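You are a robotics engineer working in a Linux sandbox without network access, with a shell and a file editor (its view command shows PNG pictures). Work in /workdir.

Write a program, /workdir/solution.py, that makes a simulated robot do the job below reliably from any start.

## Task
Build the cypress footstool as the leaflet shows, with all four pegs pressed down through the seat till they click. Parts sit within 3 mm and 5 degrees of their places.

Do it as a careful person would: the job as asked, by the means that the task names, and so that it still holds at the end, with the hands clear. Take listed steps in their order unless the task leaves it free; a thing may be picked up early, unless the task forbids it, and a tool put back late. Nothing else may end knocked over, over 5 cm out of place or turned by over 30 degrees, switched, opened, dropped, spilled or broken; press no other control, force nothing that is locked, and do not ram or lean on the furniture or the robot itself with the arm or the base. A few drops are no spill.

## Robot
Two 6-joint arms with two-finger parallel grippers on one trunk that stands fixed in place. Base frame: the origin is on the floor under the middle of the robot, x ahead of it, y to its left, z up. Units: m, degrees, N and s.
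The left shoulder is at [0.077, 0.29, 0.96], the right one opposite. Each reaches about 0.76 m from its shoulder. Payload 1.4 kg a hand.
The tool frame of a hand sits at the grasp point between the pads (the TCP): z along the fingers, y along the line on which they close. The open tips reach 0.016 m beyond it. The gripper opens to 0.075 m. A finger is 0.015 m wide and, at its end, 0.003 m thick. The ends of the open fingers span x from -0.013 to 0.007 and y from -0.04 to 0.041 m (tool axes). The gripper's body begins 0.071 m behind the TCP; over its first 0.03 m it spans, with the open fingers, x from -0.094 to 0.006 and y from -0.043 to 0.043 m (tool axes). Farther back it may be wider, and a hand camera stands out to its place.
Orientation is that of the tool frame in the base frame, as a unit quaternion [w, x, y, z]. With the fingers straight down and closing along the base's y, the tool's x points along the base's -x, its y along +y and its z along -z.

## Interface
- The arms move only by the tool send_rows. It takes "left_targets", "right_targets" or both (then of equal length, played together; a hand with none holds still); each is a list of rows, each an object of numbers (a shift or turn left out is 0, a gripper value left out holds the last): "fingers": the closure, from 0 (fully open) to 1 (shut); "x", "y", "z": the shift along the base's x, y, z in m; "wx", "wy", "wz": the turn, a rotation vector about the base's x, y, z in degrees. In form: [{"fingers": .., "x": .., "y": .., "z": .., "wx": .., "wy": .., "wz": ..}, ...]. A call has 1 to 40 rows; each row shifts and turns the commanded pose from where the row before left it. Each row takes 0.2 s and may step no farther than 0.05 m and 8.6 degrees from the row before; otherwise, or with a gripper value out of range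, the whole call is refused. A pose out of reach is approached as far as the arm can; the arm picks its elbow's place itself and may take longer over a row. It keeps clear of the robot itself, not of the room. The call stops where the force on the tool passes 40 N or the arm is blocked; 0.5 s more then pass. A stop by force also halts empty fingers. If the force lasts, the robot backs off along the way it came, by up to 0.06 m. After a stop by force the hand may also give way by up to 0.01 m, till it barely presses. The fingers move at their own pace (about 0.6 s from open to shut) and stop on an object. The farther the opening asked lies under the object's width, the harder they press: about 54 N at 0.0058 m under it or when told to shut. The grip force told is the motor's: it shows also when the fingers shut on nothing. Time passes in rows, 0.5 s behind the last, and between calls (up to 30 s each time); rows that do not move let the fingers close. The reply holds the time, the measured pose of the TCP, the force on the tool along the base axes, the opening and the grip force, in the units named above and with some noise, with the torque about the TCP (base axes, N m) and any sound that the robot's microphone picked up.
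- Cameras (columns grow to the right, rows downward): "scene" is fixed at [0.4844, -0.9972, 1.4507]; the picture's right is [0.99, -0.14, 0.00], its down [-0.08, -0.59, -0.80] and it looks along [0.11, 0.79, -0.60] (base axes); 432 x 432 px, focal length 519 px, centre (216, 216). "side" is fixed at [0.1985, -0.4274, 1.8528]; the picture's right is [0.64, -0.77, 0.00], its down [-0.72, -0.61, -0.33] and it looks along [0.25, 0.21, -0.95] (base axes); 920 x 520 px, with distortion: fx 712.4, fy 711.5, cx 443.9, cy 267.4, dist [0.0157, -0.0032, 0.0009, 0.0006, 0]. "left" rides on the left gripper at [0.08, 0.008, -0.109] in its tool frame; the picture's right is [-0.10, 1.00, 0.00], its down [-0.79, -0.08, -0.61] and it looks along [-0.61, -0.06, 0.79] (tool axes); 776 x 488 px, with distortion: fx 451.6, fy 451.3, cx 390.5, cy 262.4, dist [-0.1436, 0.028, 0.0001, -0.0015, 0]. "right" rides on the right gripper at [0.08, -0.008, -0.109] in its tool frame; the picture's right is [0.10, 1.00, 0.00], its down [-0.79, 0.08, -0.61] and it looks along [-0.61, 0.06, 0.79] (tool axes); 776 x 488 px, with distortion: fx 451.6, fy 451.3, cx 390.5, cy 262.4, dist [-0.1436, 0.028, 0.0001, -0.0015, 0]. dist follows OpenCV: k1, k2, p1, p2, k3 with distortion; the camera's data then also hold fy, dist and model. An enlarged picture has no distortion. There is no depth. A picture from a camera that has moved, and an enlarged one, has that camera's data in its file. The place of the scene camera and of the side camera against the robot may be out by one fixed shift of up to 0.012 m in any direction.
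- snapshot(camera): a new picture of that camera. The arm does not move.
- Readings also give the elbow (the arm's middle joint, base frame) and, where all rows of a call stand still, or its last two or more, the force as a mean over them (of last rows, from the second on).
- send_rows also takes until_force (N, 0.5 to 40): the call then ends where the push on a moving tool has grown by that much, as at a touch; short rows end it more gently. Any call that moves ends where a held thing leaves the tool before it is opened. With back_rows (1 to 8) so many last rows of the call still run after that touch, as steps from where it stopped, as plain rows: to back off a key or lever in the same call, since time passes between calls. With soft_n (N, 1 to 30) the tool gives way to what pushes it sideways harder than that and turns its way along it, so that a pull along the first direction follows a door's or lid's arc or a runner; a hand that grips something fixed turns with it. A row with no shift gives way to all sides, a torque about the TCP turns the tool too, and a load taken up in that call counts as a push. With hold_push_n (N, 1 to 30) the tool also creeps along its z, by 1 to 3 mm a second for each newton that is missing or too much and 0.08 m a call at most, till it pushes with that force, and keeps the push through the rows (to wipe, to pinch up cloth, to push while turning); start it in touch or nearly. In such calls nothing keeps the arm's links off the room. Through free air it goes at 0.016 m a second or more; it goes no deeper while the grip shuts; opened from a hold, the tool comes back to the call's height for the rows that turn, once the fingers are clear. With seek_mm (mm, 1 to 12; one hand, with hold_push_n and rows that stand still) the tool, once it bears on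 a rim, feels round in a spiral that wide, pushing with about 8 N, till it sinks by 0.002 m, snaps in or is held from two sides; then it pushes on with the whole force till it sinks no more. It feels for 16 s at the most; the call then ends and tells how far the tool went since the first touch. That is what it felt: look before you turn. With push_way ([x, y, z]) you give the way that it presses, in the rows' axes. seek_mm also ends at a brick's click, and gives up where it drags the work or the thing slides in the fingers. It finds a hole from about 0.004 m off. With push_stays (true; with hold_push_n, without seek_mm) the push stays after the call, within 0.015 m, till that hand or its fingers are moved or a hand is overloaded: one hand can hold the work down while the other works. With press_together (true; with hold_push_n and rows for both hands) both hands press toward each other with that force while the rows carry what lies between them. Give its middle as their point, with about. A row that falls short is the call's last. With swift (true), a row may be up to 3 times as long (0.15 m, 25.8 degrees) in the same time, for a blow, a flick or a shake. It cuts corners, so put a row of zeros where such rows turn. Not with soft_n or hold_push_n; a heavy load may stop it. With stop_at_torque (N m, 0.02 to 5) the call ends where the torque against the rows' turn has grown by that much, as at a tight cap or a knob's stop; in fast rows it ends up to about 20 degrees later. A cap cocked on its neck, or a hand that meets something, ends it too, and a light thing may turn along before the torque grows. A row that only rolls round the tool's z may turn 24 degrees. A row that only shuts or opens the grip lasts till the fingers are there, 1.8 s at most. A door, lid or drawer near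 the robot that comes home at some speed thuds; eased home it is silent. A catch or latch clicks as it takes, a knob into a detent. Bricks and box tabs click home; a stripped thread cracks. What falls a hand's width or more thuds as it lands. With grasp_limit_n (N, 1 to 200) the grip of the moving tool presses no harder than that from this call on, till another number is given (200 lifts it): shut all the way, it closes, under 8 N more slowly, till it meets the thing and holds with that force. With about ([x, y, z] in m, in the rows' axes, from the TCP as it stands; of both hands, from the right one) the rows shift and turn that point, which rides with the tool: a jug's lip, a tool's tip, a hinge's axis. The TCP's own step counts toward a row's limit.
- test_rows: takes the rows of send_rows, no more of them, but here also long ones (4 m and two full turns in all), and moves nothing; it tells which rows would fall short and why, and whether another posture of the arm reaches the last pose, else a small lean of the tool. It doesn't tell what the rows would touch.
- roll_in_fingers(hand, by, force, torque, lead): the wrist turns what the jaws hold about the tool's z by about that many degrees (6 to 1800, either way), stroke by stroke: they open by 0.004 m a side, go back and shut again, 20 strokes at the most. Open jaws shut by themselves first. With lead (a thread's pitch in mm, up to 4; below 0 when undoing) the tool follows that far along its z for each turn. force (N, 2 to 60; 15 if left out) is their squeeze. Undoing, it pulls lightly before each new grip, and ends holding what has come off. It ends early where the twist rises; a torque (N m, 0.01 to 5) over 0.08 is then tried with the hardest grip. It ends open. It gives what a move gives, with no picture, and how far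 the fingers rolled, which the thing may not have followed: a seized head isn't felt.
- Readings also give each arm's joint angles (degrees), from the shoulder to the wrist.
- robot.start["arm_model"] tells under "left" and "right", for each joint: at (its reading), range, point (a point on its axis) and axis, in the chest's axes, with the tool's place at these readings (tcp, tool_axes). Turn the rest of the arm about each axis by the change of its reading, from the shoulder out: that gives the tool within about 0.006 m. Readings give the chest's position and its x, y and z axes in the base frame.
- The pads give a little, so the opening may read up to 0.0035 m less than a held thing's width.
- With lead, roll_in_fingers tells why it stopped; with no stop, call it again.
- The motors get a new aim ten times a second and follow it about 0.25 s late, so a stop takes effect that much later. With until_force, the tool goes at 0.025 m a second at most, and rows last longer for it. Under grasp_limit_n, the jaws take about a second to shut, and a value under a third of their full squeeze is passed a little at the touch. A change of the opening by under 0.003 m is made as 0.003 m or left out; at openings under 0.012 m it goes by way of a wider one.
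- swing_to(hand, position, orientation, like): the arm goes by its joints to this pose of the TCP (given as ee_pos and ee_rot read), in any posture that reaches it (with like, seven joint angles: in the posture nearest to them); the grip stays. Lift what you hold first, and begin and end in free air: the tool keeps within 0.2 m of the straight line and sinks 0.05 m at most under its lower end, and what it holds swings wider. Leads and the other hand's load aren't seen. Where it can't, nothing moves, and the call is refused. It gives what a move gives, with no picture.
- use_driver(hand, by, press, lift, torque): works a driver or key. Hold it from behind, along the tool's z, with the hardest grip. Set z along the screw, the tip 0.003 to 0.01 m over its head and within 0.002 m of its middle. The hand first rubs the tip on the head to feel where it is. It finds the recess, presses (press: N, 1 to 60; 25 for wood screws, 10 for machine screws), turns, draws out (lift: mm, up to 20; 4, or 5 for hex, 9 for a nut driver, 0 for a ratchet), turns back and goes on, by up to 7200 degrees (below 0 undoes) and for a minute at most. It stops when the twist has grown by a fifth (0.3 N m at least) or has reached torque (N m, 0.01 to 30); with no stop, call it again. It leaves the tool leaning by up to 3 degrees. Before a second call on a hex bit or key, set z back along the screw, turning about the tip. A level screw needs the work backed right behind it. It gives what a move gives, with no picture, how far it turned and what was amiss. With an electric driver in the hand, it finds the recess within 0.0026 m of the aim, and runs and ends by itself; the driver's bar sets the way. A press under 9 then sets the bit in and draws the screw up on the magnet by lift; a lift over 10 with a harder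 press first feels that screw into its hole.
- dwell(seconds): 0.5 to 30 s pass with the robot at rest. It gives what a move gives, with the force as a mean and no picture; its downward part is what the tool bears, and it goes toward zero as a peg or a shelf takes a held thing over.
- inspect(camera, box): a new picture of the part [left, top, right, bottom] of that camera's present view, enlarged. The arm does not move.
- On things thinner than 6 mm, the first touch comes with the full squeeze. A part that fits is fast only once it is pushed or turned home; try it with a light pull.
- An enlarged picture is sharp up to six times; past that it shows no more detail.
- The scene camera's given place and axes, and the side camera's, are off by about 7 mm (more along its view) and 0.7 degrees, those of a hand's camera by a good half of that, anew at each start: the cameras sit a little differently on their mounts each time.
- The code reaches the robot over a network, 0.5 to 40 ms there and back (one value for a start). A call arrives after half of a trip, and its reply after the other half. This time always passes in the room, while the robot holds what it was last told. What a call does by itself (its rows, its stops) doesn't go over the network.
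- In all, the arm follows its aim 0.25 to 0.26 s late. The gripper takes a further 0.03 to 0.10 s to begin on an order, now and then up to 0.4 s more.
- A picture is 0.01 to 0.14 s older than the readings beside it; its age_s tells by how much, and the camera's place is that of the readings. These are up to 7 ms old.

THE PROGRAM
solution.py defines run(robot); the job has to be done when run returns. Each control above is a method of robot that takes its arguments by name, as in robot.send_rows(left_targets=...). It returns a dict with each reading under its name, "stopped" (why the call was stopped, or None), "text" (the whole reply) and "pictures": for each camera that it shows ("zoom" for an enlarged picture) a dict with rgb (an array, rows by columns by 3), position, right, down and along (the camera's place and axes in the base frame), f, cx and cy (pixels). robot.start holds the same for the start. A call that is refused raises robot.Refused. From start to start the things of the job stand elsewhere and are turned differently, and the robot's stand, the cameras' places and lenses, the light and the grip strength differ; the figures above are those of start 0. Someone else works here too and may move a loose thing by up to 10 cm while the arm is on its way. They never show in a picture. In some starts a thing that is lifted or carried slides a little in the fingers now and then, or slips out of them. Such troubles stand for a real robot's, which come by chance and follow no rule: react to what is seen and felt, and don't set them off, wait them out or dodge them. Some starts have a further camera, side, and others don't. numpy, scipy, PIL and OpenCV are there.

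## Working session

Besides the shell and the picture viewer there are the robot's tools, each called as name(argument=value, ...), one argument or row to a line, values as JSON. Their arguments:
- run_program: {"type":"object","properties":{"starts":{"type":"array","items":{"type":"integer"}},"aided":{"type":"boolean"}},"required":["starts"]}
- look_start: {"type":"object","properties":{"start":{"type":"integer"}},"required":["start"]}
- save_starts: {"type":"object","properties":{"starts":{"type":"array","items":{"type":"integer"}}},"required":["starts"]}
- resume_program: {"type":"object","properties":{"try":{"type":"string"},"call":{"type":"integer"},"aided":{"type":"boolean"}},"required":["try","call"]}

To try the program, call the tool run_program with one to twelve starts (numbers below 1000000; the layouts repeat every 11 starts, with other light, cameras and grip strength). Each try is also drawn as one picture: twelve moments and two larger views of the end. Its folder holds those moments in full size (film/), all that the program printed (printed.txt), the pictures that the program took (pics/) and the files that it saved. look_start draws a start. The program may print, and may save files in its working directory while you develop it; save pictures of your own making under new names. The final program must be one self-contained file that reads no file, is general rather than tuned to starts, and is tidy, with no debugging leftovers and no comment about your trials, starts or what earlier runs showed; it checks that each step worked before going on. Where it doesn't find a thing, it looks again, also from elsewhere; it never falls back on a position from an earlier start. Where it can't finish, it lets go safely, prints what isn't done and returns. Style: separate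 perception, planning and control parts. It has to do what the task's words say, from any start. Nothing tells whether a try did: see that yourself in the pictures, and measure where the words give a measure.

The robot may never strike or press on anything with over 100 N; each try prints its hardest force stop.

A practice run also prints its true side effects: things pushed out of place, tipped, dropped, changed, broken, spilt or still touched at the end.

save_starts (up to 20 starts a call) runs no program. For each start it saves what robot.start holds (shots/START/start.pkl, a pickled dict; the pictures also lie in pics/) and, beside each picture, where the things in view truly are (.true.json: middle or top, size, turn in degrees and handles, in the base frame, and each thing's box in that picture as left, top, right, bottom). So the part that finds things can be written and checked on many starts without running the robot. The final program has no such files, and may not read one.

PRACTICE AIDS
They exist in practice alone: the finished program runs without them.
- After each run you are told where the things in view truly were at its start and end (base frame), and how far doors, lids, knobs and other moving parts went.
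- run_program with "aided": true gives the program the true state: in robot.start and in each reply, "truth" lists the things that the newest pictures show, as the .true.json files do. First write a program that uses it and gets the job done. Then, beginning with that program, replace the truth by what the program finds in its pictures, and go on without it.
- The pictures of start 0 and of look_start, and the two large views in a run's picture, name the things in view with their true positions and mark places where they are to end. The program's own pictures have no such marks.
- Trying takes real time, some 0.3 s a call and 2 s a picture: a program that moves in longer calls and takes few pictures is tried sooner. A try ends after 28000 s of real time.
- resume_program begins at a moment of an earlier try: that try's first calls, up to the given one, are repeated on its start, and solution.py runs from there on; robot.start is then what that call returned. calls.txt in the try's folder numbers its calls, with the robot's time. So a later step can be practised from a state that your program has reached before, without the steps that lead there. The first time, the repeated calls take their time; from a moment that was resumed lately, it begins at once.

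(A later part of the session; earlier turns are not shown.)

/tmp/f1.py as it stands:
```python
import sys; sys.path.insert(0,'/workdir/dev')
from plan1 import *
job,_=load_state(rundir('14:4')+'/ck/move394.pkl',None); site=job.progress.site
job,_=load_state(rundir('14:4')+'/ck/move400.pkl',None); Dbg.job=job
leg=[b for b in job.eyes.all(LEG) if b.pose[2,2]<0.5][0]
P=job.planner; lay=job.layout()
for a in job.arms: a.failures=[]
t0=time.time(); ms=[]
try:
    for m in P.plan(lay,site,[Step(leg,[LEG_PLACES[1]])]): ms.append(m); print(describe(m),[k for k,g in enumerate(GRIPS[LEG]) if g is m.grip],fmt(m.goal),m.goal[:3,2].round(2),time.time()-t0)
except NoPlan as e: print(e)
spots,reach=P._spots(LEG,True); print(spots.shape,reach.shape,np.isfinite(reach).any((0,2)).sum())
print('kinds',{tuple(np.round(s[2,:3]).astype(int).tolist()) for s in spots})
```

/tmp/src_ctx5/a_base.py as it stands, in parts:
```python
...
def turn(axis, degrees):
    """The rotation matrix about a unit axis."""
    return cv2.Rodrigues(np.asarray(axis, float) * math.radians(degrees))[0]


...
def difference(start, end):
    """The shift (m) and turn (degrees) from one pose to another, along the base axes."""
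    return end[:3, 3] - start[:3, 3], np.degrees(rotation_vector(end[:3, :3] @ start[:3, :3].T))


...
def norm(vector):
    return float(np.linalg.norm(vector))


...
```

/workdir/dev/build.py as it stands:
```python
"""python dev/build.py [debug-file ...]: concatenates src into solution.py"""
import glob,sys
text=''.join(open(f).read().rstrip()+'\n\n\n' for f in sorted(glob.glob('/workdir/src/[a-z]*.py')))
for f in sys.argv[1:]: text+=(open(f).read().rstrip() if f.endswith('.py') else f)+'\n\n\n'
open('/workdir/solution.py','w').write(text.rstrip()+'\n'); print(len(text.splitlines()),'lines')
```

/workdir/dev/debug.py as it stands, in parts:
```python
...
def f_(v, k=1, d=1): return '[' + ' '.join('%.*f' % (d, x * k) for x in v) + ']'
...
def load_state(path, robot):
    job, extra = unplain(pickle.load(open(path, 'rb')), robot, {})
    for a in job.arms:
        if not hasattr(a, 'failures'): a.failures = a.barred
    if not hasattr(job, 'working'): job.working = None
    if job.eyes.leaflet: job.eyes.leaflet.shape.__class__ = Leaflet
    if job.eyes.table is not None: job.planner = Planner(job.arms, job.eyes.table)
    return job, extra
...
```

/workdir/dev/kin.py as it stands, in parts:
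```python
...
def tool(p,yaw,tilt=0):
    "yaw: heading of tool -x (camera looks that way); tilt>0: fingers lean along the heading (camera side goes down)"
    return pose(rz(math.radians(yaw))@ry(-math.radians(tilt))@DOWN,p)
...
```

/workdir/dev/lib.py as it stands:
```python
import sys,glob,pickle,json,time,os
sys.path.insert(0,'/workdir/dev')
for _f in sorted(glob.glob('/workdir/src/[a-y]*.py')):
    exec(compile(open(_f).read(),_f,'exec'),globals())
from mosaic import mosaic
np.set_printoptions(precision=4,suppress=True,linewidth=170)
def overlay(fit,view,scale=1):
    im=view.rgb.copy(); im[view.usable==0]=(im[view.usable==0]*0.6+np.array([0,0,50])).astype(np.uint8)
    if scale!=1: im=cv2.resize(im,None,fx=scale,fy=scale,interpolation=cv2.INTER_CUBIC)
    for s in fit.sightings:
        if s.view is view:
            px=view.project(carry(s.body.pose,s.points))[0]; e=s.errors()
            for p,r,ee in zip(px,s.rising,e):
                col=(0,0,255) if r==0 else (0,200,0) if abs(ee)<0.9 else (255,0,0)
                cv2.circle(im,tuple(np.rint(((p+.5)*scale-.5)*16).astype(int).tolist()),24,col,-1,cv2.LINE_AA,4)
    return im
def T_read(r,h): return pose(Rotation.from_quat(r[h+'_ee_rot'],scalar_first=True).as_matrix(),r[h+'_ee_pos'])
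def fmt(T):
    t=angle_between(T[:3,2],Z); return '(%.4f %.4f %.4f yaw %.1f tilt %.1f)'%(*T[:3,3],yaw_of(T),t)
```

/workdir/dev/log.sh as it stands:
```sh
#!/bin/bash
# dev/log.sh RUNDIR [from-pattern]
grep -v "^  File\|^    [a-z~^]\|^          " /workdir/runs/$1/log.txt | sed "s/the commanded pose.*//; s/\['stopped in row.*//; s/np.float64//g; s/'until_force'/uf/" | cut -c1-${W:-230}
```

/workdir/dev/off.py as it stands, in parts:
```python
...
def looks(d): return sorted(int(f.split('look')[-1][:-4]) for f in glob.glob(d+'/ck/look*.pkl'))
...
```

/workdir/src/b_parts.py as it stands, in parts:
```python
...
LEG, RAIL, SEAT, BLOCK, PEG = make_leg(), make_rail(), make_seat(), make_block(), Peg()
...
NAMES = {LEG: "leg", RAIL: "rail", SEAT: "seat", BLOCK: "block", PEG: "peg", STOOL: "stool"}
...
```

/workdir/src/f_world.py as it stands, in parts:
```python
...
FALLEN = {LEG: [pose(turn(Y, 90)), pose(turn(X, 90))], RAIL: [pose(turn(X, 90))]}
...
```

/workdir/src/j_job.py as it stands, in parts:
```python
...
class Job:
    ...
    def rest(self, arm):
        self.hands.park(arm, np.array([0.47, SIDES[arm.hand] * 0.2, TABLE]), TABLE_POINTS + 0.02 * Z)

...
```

```bash
cd /workdir && dev/ed <<'E'
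sub('g2','''            rests += [turn(axis, angle) for axis in ([Y] if shape is LEG else [X, Y]) for angle in (90, -90)] * fallen
''','''            if fallen:
                rests += [rotation for rest in FALLEN[shape] for rotation in (rest[:3, :3], rest[:3, :3].T)]
''')
E
python /tmp/f1.py
```

```text
r leg**(45,3.4) [61] (0.3800 0.0690 0.8075 yaw 180.0 tilt 90.0) [0. 1. 0.] 2.073516607284546
l leg(40,1.4) [5] (0.4397 -0.0147 0.7400 yaw 90.2 tilt 0.0) [-0.  0.  1.] 2.0915472507476807
(9472, 4, 4) (2, 9472, 68) 9018
kinds {(0, 1, 0), (0, -1, 0), (1, 0, 0), (-1, 0, 0), (0, 0, 1)}
```

```bash
cd /workdir && grep "== step" runs/014_start2/log.txt | awk '{print $5,$6,$7}' | tr '\n' ';'; python dev/build.py dev/debug.py LAST_TROUBLE=6
```

```text
0 0s 11:41:57;24 56s 11:44:27;39 74s 11:45:00;76 132s 11:46:58;95 161s 11:47:50;118 186s 11:48:36;147 212s 11:49:37;177 246s 11:50:57;205 278s 11:52:07;234 301s 11:53:14;265 338s 11:54:35;278 358s 11:55:16;309 392s 11:56:56;323 415s 11:57:51;355 448s 11:59:23;370 470s 12:00:23;390 493s 12:01:18;422 527s 12:02:55;437 549s 12:03:44;2915 lines
```

run_program(
  starts=[22,23,25,27,28,29,31,26],
)

```text
start 22: the program ran to its end; ended at 536 s after 430 calls; force stops 0; side effects: none; picture: runs/015_start22/film.png
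truly, at the start (base frame, m): footstool leg middle [0.507, -0.158, 0.806], turned -99.0 degrees; footstool leg middle [0.439, -0.446, 0.806], turned -51.0 degrees; footstool rail middle [0.505, -0.261, 0.762], turned -29.0 degrees; footstool seat middle [0.512, 0.029, 0.751], turned 97.0 degrees; cherry peg middle [0.489, 0.239, 0.746], turned -110.0 degrees; cherry peg middle [0.348, -0.292, 0.746], turned 176.0 degrees; cherry peg middle [0.38, 0.189, 0.746], turned -16.0 degrees; cherry peg middle [0.313, -0.385, 0.746], turned -15.0 degrees
truly, at the end (base frame, m): footstool leg middle [0.413, -0.334, 0.806], turned -91.0 degrees; footstool leg middle [0.416, -0.164, 0.806], turned -91.0 degrees; footstool rail middle [0.414, -0.249, 0.845], turned 89.0 degrees; footstool seat middle [0.415, -0.249, 0.879], turned 89.0 degrees; cherry peg middle [0.459, -0.334, 0.871], turned -76.0 degrees; cherry peg middle [0.367, -0.333, 0.871], turned -104.0 degrees; cherry peg middle [0.37, -0.163, 0.871], turned 38.0 degrees; cherry peg middle [0.462, -0.165, 0.871], turned 34.0 degrees
Looking again: the peg slipped out of the fingers.
The stool is built, and all four pegs have clicked home.
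calls 430 clock 535.5

start 23: the program ran to its end; ended at 561 s after 432 calls; force stops 0; side effects: none; picture: runs/015_start23/film.png
truly, at the start (base frame, m): footstool leg middle [0.556, 0.004, 0.806], turned -65.0 degrees; footstool leg middle [0.406, -0.234, 0.806], turned -65.0 degrees; footstool rail middle [0.429, -0.13, 0.762], turned -15.0 degrees; footstool seat middle [0.592, 0.202, 0.751], turned -142.0 degrees; cherry peg middle [0.315, 0.118, 0.746], turned -3.0 degrees; cherry peg middle [0.403, -0.021, 0.746], turned -53.0 degrees; cherry peg middle [0.343, -0.011, 0.746], turned 114.0 degrees; cherry peg middle [0.411, 0.031, 0.746], turned 50.0 degrees
truly, at the end (base frame, m): footstool leg middle [0.394, -0.183, 0.806], turned -90.0 degrees; footstool leg middle [0.393, -0.014, 0.806], turned -90.0 degrees; footstool rail middle [0.394, -0.099, 0.845], turned 90.0 degrees; footstool seat middle [0.393, -0.098, 0.879], turned 90.0 degrees; cherry peg middle [0.439, -0.183, 0.871], turned -105.0 degrees; cherry peg middle [0.347, -0.014, 0.871], turned -155.0 degrees; cherry peg middle [0.348, -0.183, 0.871], turned -104.0 degrees; cherry peg middle [0.439, -0.013, 0.871], turned 160.0 degrees
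Looking again: the peg is not where it was expected.
Looking again: the peg slipped out of the fingers.
The stool is built, and all four pegs have clicked home.
calls 432 clock 561.4

start 25: the program ran to its end; ended at 504 s after 414 calls; force stops 0; side effects: none; picture: runs/015_start25/film.png
truly, at the start (base frame, m): footstool leg middle [0.561, -0.024, 0.806], turned -87.0 degrees; footstool leg middle [0.398, -0.339, 0.806], turned -77.0 degrees; footstool rail middle [0.583, -0.178, 0.762], turned -25.0 degrees; footstool seat middle [0.493, 0.227, 0.751], turned 109.0 degrees; cherry peg middle [0.464, 0.042, 0.746], turned -87.0 degrees; cherry peg middle [0.387, 0.012, 0.746], turned -161.0 degrees; cherry peg middle [0.36, -0.098, 0.746], turned -13.0 degrees; cherry peg middle [0.327, 0.204, 0.746], turned -13.0 degrees
truly, at the end (base frame, m): footstool leg middle [0.379, -0.116, 0.806], turned -90.0 degrees; footstool leg middle [0.379, -0.285, 0.806], turned -90.0 degrees; footstool rail middle [0.379, -0.2, 0.845], turned 90.0 degrees; footstool seat middle [0.379, -0.2, 0.879], turned 90.0 degrees; cherry peg middle [0.333, -0.116, 0.871], turned 60.0 degrees; cherry peg middle [0.425, -0.116, 0.871], turned 149.0 degrees; cherry peg middle [0.333, -0.285, 0.871], turned -128.0 degrees; cherry peg middle [0.425, -0.285, 0.871], turned -165.0 degrees
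The stool is built, and all four pegs have clicked home.
calls 414 clock 503.7

start 27: the program ran to its end; ended at 469 s after 384 calls; force stops 0; side effects: none; picture: runs/015_start27/film.png
truly, at the start (base frame, m): footstool leg middle [0.559, 0.034, 0.806], turned -87.0 degrees; footstool leg middle [0.402, -0.251, 0.806], turned -67.0 degrees; footstool rail middle [0.606, -0.114, 0.762], turned 143.0 degrees; footstool seat middle [0.564, 0.271, 0.751], turned 81.0 degrees; cherry peg middle [0.471, 0.086, 0.746], turned -57.0 degrees; cherry peg middle [0.357, 0.032, 0.746], turned 174.0 degrees; cherry peg middle [0.382, 0.084, 0.746], turned -62.0 degrees; cherry peg middle [0.413, 0.304, 0.746], turned 171.0 degrees
truly, at the end (base frame, m): footstool leg middle [0.389, -0.048, 0.806], turned -90.0 degrees; footstool leg middle [0.388, -0.218, 0.806], turned -90.0 degrees; footstool rail middle [0.388, -0.133, 0.845], turned -90.0 degrees; footstool seat middle [0.389, -0.133, 0.879], turned -90.0 degrees; cherry peg middle [0.471, 0.086, 0.746], turned -57.0 degrees; cherry peg middle [0.434, -0.218, 0.871], turned -150.0 degrees; cherry peg middle [0.143, 0.065, 0.066], turned 88.0 degrees; cherry peg middle [0.413, 0.304, 0.746], turned 171.0 degrees; cypress footstool leaflet middle [0.843, -0.152, 0.873], turned -97.0 degrees
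Looking again: the seat is not where it was.
Looking again: the peg slipped out of the fingers.
Looking again: a peg did not click.
Looking again: a peg did not click.
Looking again: a peg did not click.
Looking again: a peg did not click.
calls 384 clock 469.3

start 28: the program ran to its end; ended at 574 s after 461 calls; force stops 0; side effects: none; picture: runs/015_start28/film.png
truly, at the start (base frame, m): footstool leg middle [0.576, 0.153, 0.806], turned -79.0 degrees; footstool leg middle [0.576, -0.06, 0.806], turned -80.0 degrees; footstool rail middle [0.491, -0.221, 0.762], turned -167.0 degrees; footstool seat middle [0.619, 0.396, 0.751], turned 137.0 degrees; cherry peg middle [0.437, 0.272, 0.746], turned 163.0 degrees; cherry peg middle [0.356, 0.081, 0.746], turned 122.0 degrees; cherry peg middle [0.435, 0.494, 0.746], turned 144.0 degrees; cherry peg middle [0.421, 0.375, 0.746], turned -106.0 degrees
truly, at the end (base frame, m): footstool leg middle [0.407, 0.002, 0.806], turned -75.0 degrees; footstool leg middle [0.452, -0.162, 0.806], turned -75.0 degrees; footstool rail middle [0.43, -0.08, 0.845], turned -75.0 degrees; footstool seat middle [0.429, -0.08, 0.879], turned 105.0 degrees; cherry peg middle [0.497, -0.15, 0.871], turned -163.0 degrees; cherry peg middle [0.408, -0.174, 0.871], turned -119.0 degrees; cherry peg middle [0.452, 0.014, 0.871], turned 75.0 degrees; cherry peg middle [0.363, -0.01, 0.871], turned -149.0 degrees
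Looking again: the peg slipped out of the fingers.
Looking again: the peg slipped out of the fingers.
Looking again: the peg slipped out of the fingers.
Looking again: the peg slipped out of the fingers.
The stool is built, and all four pegs have clicked home.
calls 461 clock 574.1

start 29: the program ran to its end; ended at 562 s after 464 calls; force stops 0; side effects: none; picture: runs/015_start29/film.png
truly, at the start (base frame, m): footstool leg middle [0.54, 0.049, 0.806], turned -119.0 degrees; footstool leg middle [0.469, -0.249, 0.806], turned -91.0 degrees; footstool rail middle [0.504, -0.387, 0.762], turned -17.0 degrees; footstool seat middle [0.613, 0.226, 0.751], turned -178.0 degrees; cherry peg middle [0.315, 0.247, 0.746], turned -144.0 degrees; cherry peg middle [0.386, 0.105, 0.746], turned -38.0 degrees; cherry peg middle [0.509, -0.079, 0.746], turned 160.0 degrees; cherry peg middle [0.393, -0.021, 0.746], turned 146.0 degrees
truly, at the end (base frame, m): footstool leg middle [0.384, -0.116, 0.806], turned -91.0 degrees; footstool leg middle [0.381, -0.286, 0.806], turned -91.0 degrees; footstool rail middle [0.382, -0.201, 0.845], turned 89.0 degrees; footstool seat middle [0.383, -0.201, 0.879], turned 89.0 degrees; cherry peg middle [0.427, -0.286, 0.871], turned -154.0 degrees; cherry peg middle [0.43, -0.117, 0.871], turned 157.0 degrees; cherry peg middle [0.335, -0.285, 0.871], turned -106.0 degrees; cherry peg middle [0.338, -0.116, 0.871], turned 75.0 degrees
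Looking again: the peg slipped out of the fingers.
Looking again: a peg did not click.
Looking again: a peg did not click.
The stool is built, and all four pegs have clicked home.
calls 464 clock 562.3

start 31: the program ran to its end; ended at 474 s after 379 calls; force stops 0; side effects: none; picture: runs/015_start31/film.png
truly, at the start (base frame, m): footstool leg middle [0.536, 0.069, 0.806], turned -85.0 degrees; footstool leg middle [0.39, -0.169, 0.806], turned -70.0 degrees; footstool rail middle [0.562, -0.226, 0.762], turned -68.0 degrees; footstool seat middle [0.662, 0.282, 0.751], turned -37.0 degrees; cherry peg middle [0.323, 0.106, 0.746], turned -146.0 degrees; cherry peg middle [0.425, 0.284, 0.746], turned -6.0 degrees; cherry peg middle [0.404, 0.034, 0.746], turned -62.0 degrees; cherry peg middle [0.392, -0.056, 0.746], turned -132.0 degrees
truly, at the end (base frame, m): footstool leg middle [0.378, -0.11, 0.806], turned -90.0 degrees; footstool leg middle [0.378, -0.279, 0.806], turned -90.0 degrees; footstool rail middle [0.378, -0.194, 0.845], turned -90.0 degrees; footstool seat middle [0.378, -0.194, 0.879], turned -90.0 degrees; cherry peg middle [0.424, -0.11, 0.871], turned 74.0 degrees; cherry peg middle [0.332, -0.279, 0.871], turned -117.0 degrees; cherry peg middle [0.332, -0.11, 0.871], turned 148.0 degrees; cherry peg middle [0.424, -0.279, 0.871], turned -150.0 degrees
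Looking again: the seat is not where it was expected.
The stool is built, and all four pegs have clicked home.
calls 379 clock 474.0

start 26: the program ran to its end; ended at 662 s after 536 calls; force stops 0; side effects: none; picture: runs/015_start26/film.png
truly, at the start (base frame, m): footstool leg middle [0.609, -0.03, 0.806], turned -61.0 degrees; footstool leg middle [0.461, -0.398, 0.806], turned -93.0 degrees; footstool rail middle [0.486, -0.144, 0.762], turned -160.0 degrees; footstool seat middle [0.693, 0.19, 0.751], turned -112.0 degrees; cherry peg middle [0.478, 0.222, 0.746], turned 13.0 degrees; cherry peg middle [0.524, 0.11, 0.746], turned 15.0 degrees; cherry peg middle [0.477, -0.048, 0.746], turned -76.0 degrees; cherry peg middle [0.655, -0.192, 0.746], turned 56.0 degrees
truly, at the end (base frame, m): footstool leg middle [0.464, -0.054, 0.806], turned -60.0 degrees; footstool leg middle [0.55, -0.2, 0.806], turned -60.0 degrees; footstool rail middle [0.507, -0.127, 0.845], turned 120.0 degrees; footstool seat middle [0.507, -0.127, 0.879], turned 121.0 degrees; cherry peg middle [0.59, -0.177, 0.871], turned -92.0 degrees; cherry peg middle [0.425, -0.077, 0.871], turned 152.0 degrees; cherry peg middle [0.511, -0.223, 0.871], turned -127.0 degrees; cherry peg middle [0.504, -0.03, 0.871], turned 105.0 degrees
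Looking again: the seat is not where it was expected.
Looking again: the peg does not go in.
Looking again: a peg did not click.
The stool is built, and all four pegs have clicked home.
calls 536 clock 662.3
```

```bash
cd /workdir; for s in 22 23 27 28 29; do echo "--- $s"; W=175 dev/log.sh 015_start$s | grep -B6 "TROUBLE.*slipped" | grep -v "^ look\|^--\|TROUBLE\|g0 " ; done
```

```text
--- 22
   182 234s l n1 cmd[0.0 0.0 0.0] 0.0d got[0.3 -0.1 0.0] F[0 0 1] w10.5 g54    
   183 235s l n2 cmd[-0.0 0.0 25.0] 0.0d got[0.1 -1.4 24.7] F[1 1 -1] w10.3 g54    
fit_in left   
   184 239s l n37 cmd[-95.9 -390.7 177.9] 110.1d got[-19.7 -196.0 45.6] F[-2 1 1] w0.0 g37  STOP in row 17 (left hand): the held thing left the tool; 
--- 23
   50 100s r n1 cmd[0.0 0.0 0.0] 0.0d got[1.0 0.3 0.0] F[-0 -0 1] w10.5 g55    
   51 101s r n2 cmd[-0.1 -0.1 24.9] 0.0d got[-0.2 -0.4 21.9] F[-0 1 -1] w10.5 g56    
put_down right  
   52 103s r n27 cmd[239.6 -202.6 5.0] 32.5d got[59.5 -29.3 53.8] F[0 -0 -1] w0.0 g39  STOP in row 6 (right hand): the held thing left the tool; 
--- 27
   258 308s r n1 cmd[0.0 0.0 0.0] 0.0d got[0.9 0.6 -0.1] F[-0 -1 0] w10.5 g51    
   259 309s r n2 cmd[0.0 0.1 24.9] 0.0d got[-0.2 -0.6 22.0] F[0 0 -1] w10.5 g51    
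fit_in right   
   260 312s r n37 cmd[-26.6 -304.7 166.5] 132.4d got[2.3 -30.6 135.9] F[0 1 0] w0.0 g40  STOP in row 13 (right hand): the held thing left the tool; 
--- 28
   133 164s l n1 cmd[0.0 0.0 0.0] 0.0d got[1.1 -0.1 -0.1] F[-1 0 1] w10.2 g57    
   134 164s l n2 cmd[0.1 -0.0 24.8] 0.0d got[-1.1 0.5 23.8] F[1 0 0] w10.2 g57    
fit_in left   
   135 167s l n40 cmd[-79.3 -234.9 174.9] 206.0d got[-17.3 -5.8 20.6] F[-0 -1 -0] w0.0 g44  STOP in row 7 (left hand): the held thing left the tool; 
   200 248s l n8 cmd[0.0 -0.0 -8.0] 0.0d got[0.4 0.0 -0.5] F[1 -0 0] w22.1 g1 {uf: 8} STOP in row 5 (left hand): touch  
   201 249s l n1 cmd[0.0 0.0 0.0] 0.0d got[0.7 -0.5 0.0] F[-1 0 0] w10.2 g57    
   202 250s l n2 cmd[-0.1 0.0 25.0] 0.0d got[-0.9 0.3 23.4] F[1 -0 -2] w10.2 g57    
fit_in left   
   203 256s l n40 cmd[-44.2 -241.6 168.1] 206.2d got[-32.3 -68.3 133.4] F[-0 0 0] w0.0 g43  STOP in row 24 (left hand): the held thing left the tool; 
   241 299s l n1 cmd[0.0 0.0 0.0] 0.0d got[0.5 0.7 -0.1] F[-1 0 1] w10.2 g57    
fit_in left   
   243 301s l n29 cmd[-103.4 -420.3 165.3] 127.2d got[-0.1 -2.0 1.3] F[2 1 -2] w0.0 g44  STOP in row 1 (left hand): the held thing left the tool; 
   313 384s l n1 cmd[0.0 0.0 0.0] 0.0d got[0.9 -0.4 0.0] F[-0 -0 1] w39.3 g57    
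   314 385s l n2 cmd[-0.1 0.1 25.2] 0.0d got[-0.7 0.7 23.7] F[2 0 -1] w39.3 g56    
put_down left  
   315 387s l n16 cmd[30.4 82.4 -2.9] 17.6d got[72.9 112.9 5.2] F[-1 0 1] w0.0 g40  STOP in row 8 (left hand): the held thing left the tool; 
--- 29
   222 244s r n1 cmd[0.0 0.0 0.0] 0.0d got[0.2 -0.3 -0.1] F[1 0 0] w10.2 g60    
   223 245s r n2 cmd[0.1 0.1 24.8] 0.0d got[0.0 -0.2 23.7] F[1 -0 -1] w10.2 g59    
fit_in right   
   224 250s r n39 cmd[-45.1 -388.0 163.9] 173.4d got[-0.9 -203.5 190.4] F[2 1 0] w0.0 g46  STOP in row 22 (right hand): the held thing left the tool; 
```

View /workdir/runs/015_start27/film.png

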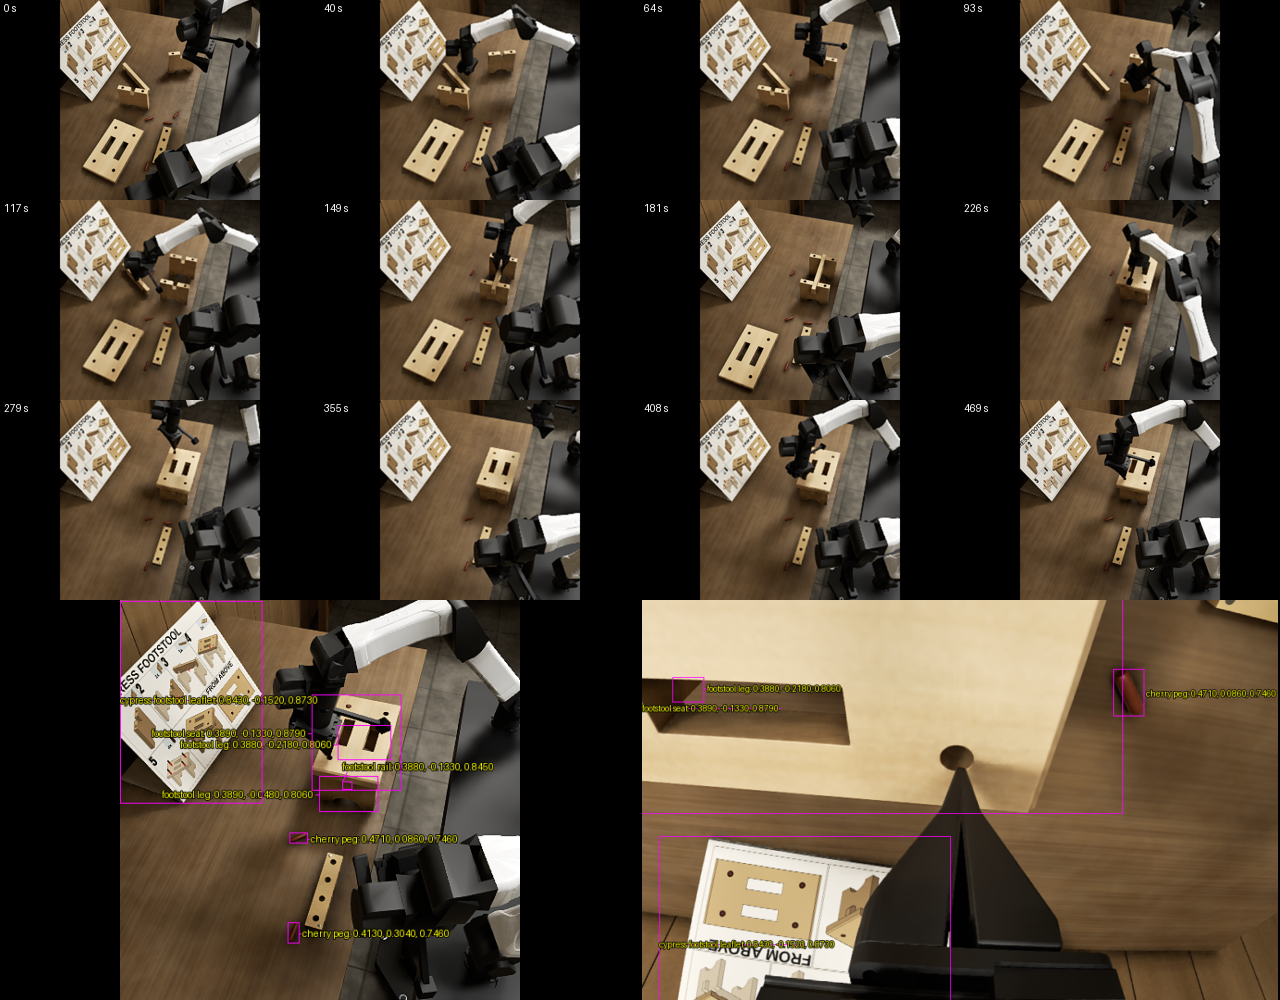

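```bash
cd /workdir && cat > dev/slide.py <<'E'
from off import *
for d in sorted(sum((glob.glob('/workdir/runs/%03d_*'%int(a)) for a in sys.argv[1:]),[])):
    out=[]; prev=None; n=0
    for c in looks(d):
        job,_=load_state(f'{d}/ck/look{c}.pkl',None)
        cur=[(a.hand,NAMES[a.load.shape],a.in_hand,a.origin,a.tool.pose) for a in job.arms if a.load is not None]
        last=[a for a in job.arms if prev and a.hand==prev[0]]
        if prev and last and np.allclose(last[0].origin,prev[3]):
            ih=last[0].in_hand; dd,rr=difference(prev[2],ih); n+=1
            if norm(dd)>0.0025 or norm(rr)>3.5: out.append('%d %s %s w%s %.0fd'%(pc,prev[1],f_(dd,1000),f_(prev[4][:3,:3]@dd,1000,0),norm(rr)))
        prev=cur[0] if cur else None; pc=c
    print(d[-12:],n,'; '.join(out))
E
python dev/slide.py 14 15
```

```text
/014_start10 14 
s/014_start2 24 164 rail [1.0 0.1 -2.5] w[-0 -2 2] 0d; 341 peg [-3.0 -0.1 2.1] w[0 1 -4] 0d
s/014_start4 25 
s/014_start8 8 
/015_start22 23 157 seat [1.4 0.3 2.4] w[-0 0 -3] 0d; 254 peg [-0.5 -0.1 -1.0] w[-1 -1 0] 4d
/015_start23 20 242 peg [-3.7 -0.0 1.9] w[-0 -1 -4] 1d
/015_start25 21 66 leg [1.0 0.2 -2.6] w[-2 0 2] 1d; 96 rail [-1.1 0.2 -3.0] w[-0 -0 3] 0d; 241 peg [-2.4 0.0 1.4] w[-0 -1 -3] 1d; 244 peg [-1.4 -0.2 2.1] w[-0 1 -2] 0d; 316 peg [-1.6 0.1 0.1] w[-0 -1 -1] 4d
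/015_start26 29 22 peg [-0.5 -0.0 4.2] w[0 0 -4] 1d; 43 peg [-3.2 0.1 5.9] w[2 6 -3] 1d; 302 peg [-2.6 -0.2 -0.7] w[-2 1 -1] 2d; 371 peg [-3.0 -0.1 1.7] w[-1 1 -3] 3d
/015_start27 11 
/015_start28 18 74 rail [-2.3 -0.2 -1.4] w[-0 2 2] 0d
/015_start29 22 123 seat [1.5 0.0 3.8] w[0 -1 -4] 1d; 135 seat [4.4 -0.2 5.9] w[-0 -1 -7] 0d; 422 peg [-4.7 0.1 2.3] w[-1 1 -5] 2d
/015_start31 17 101 rail [-2.0 0.0 -1.7] w[-0 2 2] 1d; 277 peg [-1.4 -0.1 2.1] w[-0 -0 -3] 1d; 342 peg [-4.5 0.2 2.6] w[-0 -1 -5] 1d
```

```bash
cd /workdir && ls && wc -l src/* && ls dev runs | head -150
```

```text
dev
pics
runs
shots
solution.py
src
start0
view
   125 src/a_base.py
   229 src/b_parts.py
   251 src/c_arm.py
   413 src/d_fit.py
   127 src/e_find.py
   260 src/f_world.py
   291 src/g1_space.py
   425 src/g2_moves.py
    79 src/g3_stool.py
   120 src/h_control.py
   224 src/i_skills.py
   204 src/j_job.py
     8 src/z_main.py
  2756 total
dev:
__pycache__
back.py
build.py
ctl0.py
debug.py
det1.py
ed
edit.py
fing.py
kin.py
kin0.py
layouts.py
lib.py
log.sh
meas.pkl
meas.py
meas2.pkl
meas2.py
meas3.py
mosaic.py
off.py
plan1.py
slide.py
sup1.py
surv1.py
world0.pkl
world1.pkl
world10.pkl
world16.pkl
world2.pkl
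world3.pkl
world4.pkl
world5.pkl
world6.pkl
world7.pkl
world8.pkl
world9.pkl

runs:
002_start0
003_start0
004_start0
005_start0
005_start1
005_start10
005_start16
005_start2
005_start3
005_start4
005_start5
005_start6
005_start7
005_start8
005_start9
006_start10
006_start2
006_start6
006_start7
007_start10
008_start10
008_start2
008_start6
008_start7
009_start10
009_start6
010_start0
010_start1
010_start2
010_start3
011_start6
012_start1
012_start2
012_start7
013_start6
014_start10
014_start2
014_start4
014_start8
015_start22
015_start23
015_start25
015_start26
015_start27
015_start28
015_start29
015_start31
```

```bash
cd /workdir && cat src/a_base.py src/b_parts.py
```

```text
"""Builds the cypress footstool: two legs, the rail, the seat and four pegs."""

import itertools
import math
from dataclasses import dataclass
from functools import cache, cached_property

import cv2
import numpy as np
from scipy import fft
from scipy.sparse.csgraph import dijkstra
from scipy.spatial.transform import Rotation

# ======================================================================================
# Geometry. Poses are 4 x 4 matrices in the base frame; lengths in m, angles in degrees.
# ======================================================================================

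X, Y, Z = np.eye(3)


def turn(axis, degrees):
    """The rotation matrix about a unit axis."""
    return cv2.Rodrigues(np.asarray(axis, float) * math.radians(degrees))[0]


def pose(rotation=None, position=(0, 0, 0)):
    result = np.eye(4)
    if rotation is not None:
        result[:3, :3] = rotation
    result[:3, 3] = position
    return result


def shift(x=0.0, y=0.0, z=0.0):
    return pose(None, (x, y, z))


def upright(x, y, z, yaw):
    return pose(turn(Z, yaw), (x, y, z))


def raised(frame, height):
    return shift(z=height) @ frame


def inverse(frame):
    return pose(frame[:3, :3].T, -frame[:3, :3].T @ frame[:3, 3])


def carry(frame, points):
    """Takes points from a frame into its parent."""
    return np.asarray(points, float) @ frame[:3, :3].T + frame[:3, 3]


def spread_over(frames, points):
    """The same points carried by each of several poses."""
    return points @ np.swapaxes(frames[..., :3, :3], -1, -2) + frames[..., None, :3, 3]


def rotation_vector(rotation):
    """Axis times angle, in radians."""
    return Rotation.from_matrix(rotation[:3, :3]).as_rotvec()


def difference(start, end):
    """The shift (m) and turn (degrees) from one pose to another, along the base axes."""
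    return end[:3, 3] - start[:3, 3], np.degrees(rotation_vector(end[:3, :3] @ start[:3, :3].T))


def distance(start, end):
    step, spin = difference(start, end)
    return norm(step), norm(spin)


def miss(frame, wanted, points):
    """How far the worst of a frame's points is from its aim; height counts less."""
    return np.linalg.norm((carry(frame, points) - carry(wanted, points)) * [1, 1, 0.35], axis=1).max()


def between(start, end, share):
    step, spin = difference(start, end)
    return pose(turn(spin, share) @ start[:3, :3], start[:3, 3] + share * step)


def norm(vector):
    return float(np.linalg.norm(vector))


def unit(vectors):
    vectors = np.asarray(vectors, float)
    return vectors / np.maximum(np.linalg.norm(vectors, axis=-1, keepdims=True), 1e-12)


def heading(vector):
    return math.degrees(math.atan2(vector[1], vector[0]))


def yaw_of(frame):
    return heading(frame[:3, 0])


def wrap(degrees, period=360.0):
    return (degrees + period / 2) % period - period / 2


def angle_between(first, second):
    return math.degrees(math.acos(np.clip(unit(first) @ unit(second), -1, 1)))


def aligning(first, second):
    """The smallest rotation that takes one direction to another."""
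    return turn(unit(np.cross(first, second)), angle_between(first, second))


def skew(vector):
    return np.cross(np.eye(3), vector)


class Frame:
    """Something whose pose a fit may change."""

    def __init__(self, where):
        self.pose = where


# ======================================================================================
# The kit. A part's origin is the middle of its underside (a peg's: its middle), z is up,
# and x runs along the finished stool.
# ======================================================================================

TABLE = 0.74

LEG_THICK, LEG_WIDE, LEG_HIGH = 0.022, 0.135, 0.132
LEG_NOTCH, LEG_NOTCH_DEEP, LEG_BEVEL = 0.0192, 0.0295, 0.002
ARCH_WIDE, ARCH_HIGH = 0.068, 0.026
RAIL_LONG, RAIL_THICK, RAIL_HIGH = 0.228, 0.018, 0.0445
RAIL_NOTCH, RAIL_NOTCH_DEEP, RAIL_BEVEL, RAIL_CLIP = 0.0235, 0.0205, 0.002, (0.008, 0.012)
SEAT_LONG, SEAT_WIDE, SEAT_THICK, SEAT_BEVEL = 0.25, 0.15, 0.022, 0.004
GROOVE_WIDE, GROOVE_DEEP, GROOVE_BEVEL = 0.0235, 0.004, 0.0025
SLOT_LONG, SLOT_INNER, SLOT_OUTER = 0.084, 0.018, 0.044
LEG_SPAN, HOLE_SPAN, LEG_HOLE, SEAT_HOLE = 0.17, 0.092, 0.013, 0.0135
BLOCK_LONG, BLOCK_WIDE, BLOCK_HIGH, BLOCK_PITCH, BLOCK_HOLE = 0.175, 0.036, 0.02, 0.045, 0.0134
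PEG_LONG, PEG_THICK, PEG_BEVEL = 0.04, 0.012, (0.0022, 0.003)

SAMPLE_STEP = 0.004
NO_SLIVER = 0.05
CONTACT_SHADE = 0.0007  # a standing part's lower edge shows this much above its underside


class Shape:
    """Boxes for the bulk of a thing."""

    channel = "grey"
    fidelity = 0.0003  # how closely its outline in a picture follows the model
    faintest = 0.035  # the least contrast of an edge
    plainness = 1.0  # how much an edge counts that is seen in front of it

    def __init__(self, boxes):
        self.boxes = np.array(boxes, float)
        self.low, self.high = self.boxes[:, 0].min(0), self.boxes[:, 1].max(0)
        self.middle = (self.low + self.high) / 2
        self.radius = norm(self.high - self.low) / 2
        self.corners = np.array(list(itertools.product(*zip(self.low, self.high))))


class Board(Shape):
    """A wooden part: points along its sharp edges, with the two faces that meet there."""

    def __init__(self, boxes, edges):
        super().__init__(boxes)
        self.points, self.tangents, self.normals, self.across = (np.concatenate(column) for column in zip(*edges))
        self.points[:, 2] = np.maximum(self.points[:, 2], CONTACT_SHADE)


class Leaflet(Shape):
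    plainness = 0.25


class Peg(Shape):
    """A bevelled cylinder along z, told from its surroundings by its red."""

    channel = "red"
    fidelity = 0.0008
    faintest = 0.07

    def __init__(self):
        radius, end = PEG_THICK / 2, PEG_LONG / 2
        super().__init__([[(-radius, -radius, -end), (radius, radius, end)]])
        rings = [(radius - PEG_BEVEL[0], end), (radius, end - PEG_BEVEL[1])]
        angles = np.arange(32) * np.pi / 16
        self.rims = np.array([(r * math.cos(a), r * math.sin(a), side * z) for r, z in rings for side in (-1, 1) for a in angles])

    def outline(self, eye):
        """Points of the outline as seen from the eye, its direction there and the way to its redder side."""
        ahead = unit(-eye)
        first = unit(np.cross(ahead, X if abs(ahead[0]) < 0.7 else Y))
        rays = self.rims - eye
        flat = np.c_[rays @ first, rays @ np.cross(ahead, first)] / (rays @ ahead)[:, None]
        order = cv2.convexHull((flat * 1e3).astype(np.float32), returnPoints=False).ravel()
        order = np.r_[order, order[0]]
        walked = np.r_[0, np.cumsum(np.linalg.norm(np.diff(flat[order], axis=0), axis=1))]
        stops = (np.arange(40) + 0.5) / 40 * walked[-1]
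        here, beyond = (np.stack([np.interp(s, walked, c) for c in self.rims[order].T], 1) for s in (stops, stops + 1e-5))
        return here, unit(beyond - here), -here


def straight_edge(start, end, normals, across):
    """Samples of one edge; across holds, for each face, the way over it to its far side."""
    start, end = np.array(start, float), np.array(end, float)
    margin = 0.001 * unit(end - start)
    count = max(1, round(norm(end - start) / SAMPLE_STEP))
    shares = ((np.arange(count) + 0.5) / count)[:, None]
    points = start + margin + shares * (end - start - 2 * margin)
    return points, np.tile(unit(end - start), (count, 1)), np.tile(normals, (count, 1, 1)), np.tile(across, (count, 1, 1))


def prism_edges(half_outline, sideways, depth):
    """The edges of a board whose outline (sideways, z) is mirrored from its right half, listed upward."""
    outline = list(half_outline) + [(-u, z) for u, z in reversed(half_outline) if u > 0]
    corners = [u * sideways + z * Z for u, z in outline]
    front = np.cross(sideways, Z)
    edges = []
    for before, corner, after in zip(corners[-1:] + corners, corners, corners[1:] + corners[:1]):
        out, out_before = unit(np.cross(after - corner, front)), unit(np.cross(corner - before, front))
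        if norm(after - corner) > 0.005:
            for side in (front, -front):
                offset = side * depth / 2
                edges.append(straight_edge(corner + offset, after + offset, [out, side], [-side * depth, -out * 0.02]))
        if np.cross(out_before, out) @ front > 0.5:
            offset = front * depth / 2
            edges.append(straight_edge(corner - offset, corner + offset, [out_before, out], [before - corner, after - corner]))
    return edges


def hole_edge(x, y, z, width, count=14):
    angles = np.arange(count) * 2 * np.pi / count
    out = np.stack([np.cos(angles), np.sin(angles), np.zeros(count)], 1)
    up = np.tile(Z, (count, 1))
    return [x, y, z] + out * width / 2, np.cross(up, out), np.stack([up, -out], 1), np.stack([out, -up], 1) * NO_SLIVER


def make_leg():
    side, notch, floor, arch = LEG_WIDE / 2, LEG_NOTCH / 2, LEG_HIGH - LEG_NOTCH_DEEP, ARCH_WIDE / 2
    outline = [(arch * math.sin(a), ARCH_HIGH * math.cos(a)) for a in np.linspace(0, np.pi / 2, 6)]
    outline += [(side, 0), (side, LEG_HIGH), (notch + LEG_BEVEL, LEG_HIGH), (notch, LEG_HIGH - LEG_BEVEL), (notch, floor)]
    edges = prism_edges(outline, Y, LEG_THICK) + [hole_edge(0, s * HOLE_SPAN / 2, LEG_HIGH, LEG_HOLE) for s in (-1, 1)]
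    x = LEG_THICK / 2
    boxes = [[(-x, -side, 0), (x, -notch, LEG_HIGH)], [(-x, notch, 0), (x, side, LEG_HIGH)], [(-x, -side, 0), (x, side, floor)]]
    return Board(boxes, edges)


def make_rail():
    end, inner, outer = RAIL_LONG / 2, (LEG_SPAN - RAIL_NOTCH) / 2, (LEG_SPAN + RAIL_NOTCH) / 2
    outline = [(inner - RAIL_BEVEL, 0), (inner, RAIL_BEVEL), (inner, RAIL_NOTCH_DEEP), (outer, RAIL_NOTCH_DEEP),
               (outer, RAIL_BEVEL), (outer + RAIL_BEVEL, 0), (end - RAIL_CLIP[0], 0), (end, RAIL_CLIP[1]), (end, RAIL_HIGH)]
    y = RAIL_THICK / 2
    spans = [(-end, end, RAIL_NOTCH_DEEP), (-inner, inner, 0), (-end, -outer, 0), (outer, end, 0)]
    return Board([[(a, -y, z), (b, y, RAIL_HIGH)] for a, b, z in spans], prism_edges(outline, X, RAIL_THICK))


def seat_holes():
    return [np.array([a * LEG_SPAN / 2, b * HOLE_SPAN / 2, SEAT_THICK]) for a in (-1, 1) for b in (-1, 1)]


def make_seat():
    end, inner, outer = SEAT_LONG / 2, (LEG_SPAN - GROOVE_WIDE) / 2, (LEG_SPAN + GROOVE_WIDE) / 2
    outline = [(inner - GROOVE_BEVEL, 0), (inner, GROOVE_BEVEL), (inner, GROOVE_DEEP), (outer, GROOVE_DEEP),
               (outer, GROOVE_BEVEL), (outer + GROOVE_BEVEL, 0), (end, 0), (end, SEAT_THICK - SEAT_BEVEL),
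               (end - SEAT_BEVEL, SEAT_THICK)]
    edges = prism_edges(outline, X, SEAT_WIDE) + [hole_edge(*hole, SEAT_HOLE) for hole in seat_holes()]
    for side in (-1, 1):
        near, far = sorted((side * SLOT_INNER, side * SLOT_OUTER))
        x = SLOT_LONG / 2
        corners = np.array([(-x, near, SEAT_THICK), (x, near, SEAT_THICK), (x, far, SEAT_THICK), (-x, far, SEAT_THICK)])
        for corner, after in zip(corners, np.roll(corners, -1, 0)):
            out = unit(np.cross(after - corner, Z))
            edges.append(straight_edge(corner, after, [Z, -out], [out * NO_SLIVER, -Z * NO_SLIVER]))
    x, y = SLOT_LONG / 2, SEAT_WIDE / 2
    spans = [(-end, -y, -x, y), (x, -y, end, y), (-end, -y, end, -SLOT_OUTER), (-end, SLOT_OUTER, end, y),
             (-end, -SLOT_INNER, end, SLOT_INNER)]
    return Board([[(a, b, 0), (c, d, SEAT_THICK)] for a, b, c, d in spans], edges)


def make_block():
    x, y = BLOCK_LONG / 2, BLOCK_WIDE / 2
    edges = prism_edges([(x, 0), (x, BLOCK_HIGH)], X, BLOCK_WIDE)
    edges += [hole_edge((k - 1.5) * BLOCK_PITCH, 0, BLOCK_HIGH, BLOCK_HOLE) for k in range(4)]
    return Board([[(-x, -y, 0), (x, y, BLOCK_HIGH)]], edges)


def joined(boards):
    """One shape from some (board, pose) pairs."""
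    boxes = [box + place[:3, 3] for board, place in boards for box in board.boxes]
    return Board(boxes, [(board.points + place[:3, 3], board.tangents, board.normals, board.across) for board, place in boards])


LEG, RAIL, SEAT, BLOCK, PEG = make_leg(), make_rail(), make_seat(), make_block(), Peg()

# The places of the parts in the stool.
HALF_TURN = pose(turn(Z, 180))
LEG_PLACES = [shift(x=side * LEG_SPAN / 2) for side in (-1, 1)]
RAIL_PLACE = shift(z=LEG_HIGH - LEG_NOTCH_DEEP - RAIL_NOTCH_DEEP)
SEAT_PLACE = shift(z=LEG_HIGH - GROOVE_DEEP)
HOLE_PLACES = [SEAT_PLACE @ shift(*hole) for hole in seat_holes()]
PEG_LOOSE = 0.0225  # how deep a peg drops into its hole by itself

STOOL = joined([(LEG, place) for place in LEG_PLACES] + [(RAIL, RAIL_PLACE), (SEAT, SEAT_PLACE)])
NAMES = {LEG: "leg", RAIL: "rail", SEAT: "seat", BLOCK: "block", PEG: "peg", STOOL: "stool"}


class Body(Frame):
    """A thing in the room; floor is the height of the level top on which it is known to rest, if any."""

    def __init__(self, shape, where, floor=TABLE):
        super().__init__(where)
        self.shape, self.floor = shape, floor

    @property
    def middle(self):
        return carry(self.pose, self.shape.middle)

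    @property
    def corners(self):
        return carry(self.pose, self.shape.corners)


def levelled(shape, where, floor=TABLE):
    """The nearest pose in which a shape rests on a level top."""
    axes = where[:3, :3].T
    if shape is PEG:
        return lying_peg(where[0, 3], where[1, 3], heading(axes[2]), floor)
    up = axes[np.abs(axes[:, 2]).argmax()]
    rotation = aligning(up * np.sign(up[2]), Z) @ where[:3, :3]
    lowest = (shape.corners @ rotation.T)[:, 2].min()
    return pose(rotation, (where[0, 3], where[1, 3], floor - lowest))


def lying_peg(x, y, facing, floor=TABLE):
    return upright(x, y, floor + PEG_THICK / 2, facing) @ pose(turn(Y, 90))


def standing_peg(hole, depth):
    return hole @ shift(z=PEG_LONG / 2 - depth)


def facing_like(where, wanted):
    """A board's pose, or the same turned half round, whichever is nearer to another pose."""
    return where if where[:3, 0] @ wanted[:3, 0] > 0 else where @ HALF_TURN


def is_at(where, wanted, metres, degrees):
    """Whether a board is this near to a pose, either way round."""
    step, spin = distance(facing_like(where, wanted), wanted)
    return step <= metres and spin <= degrees
```

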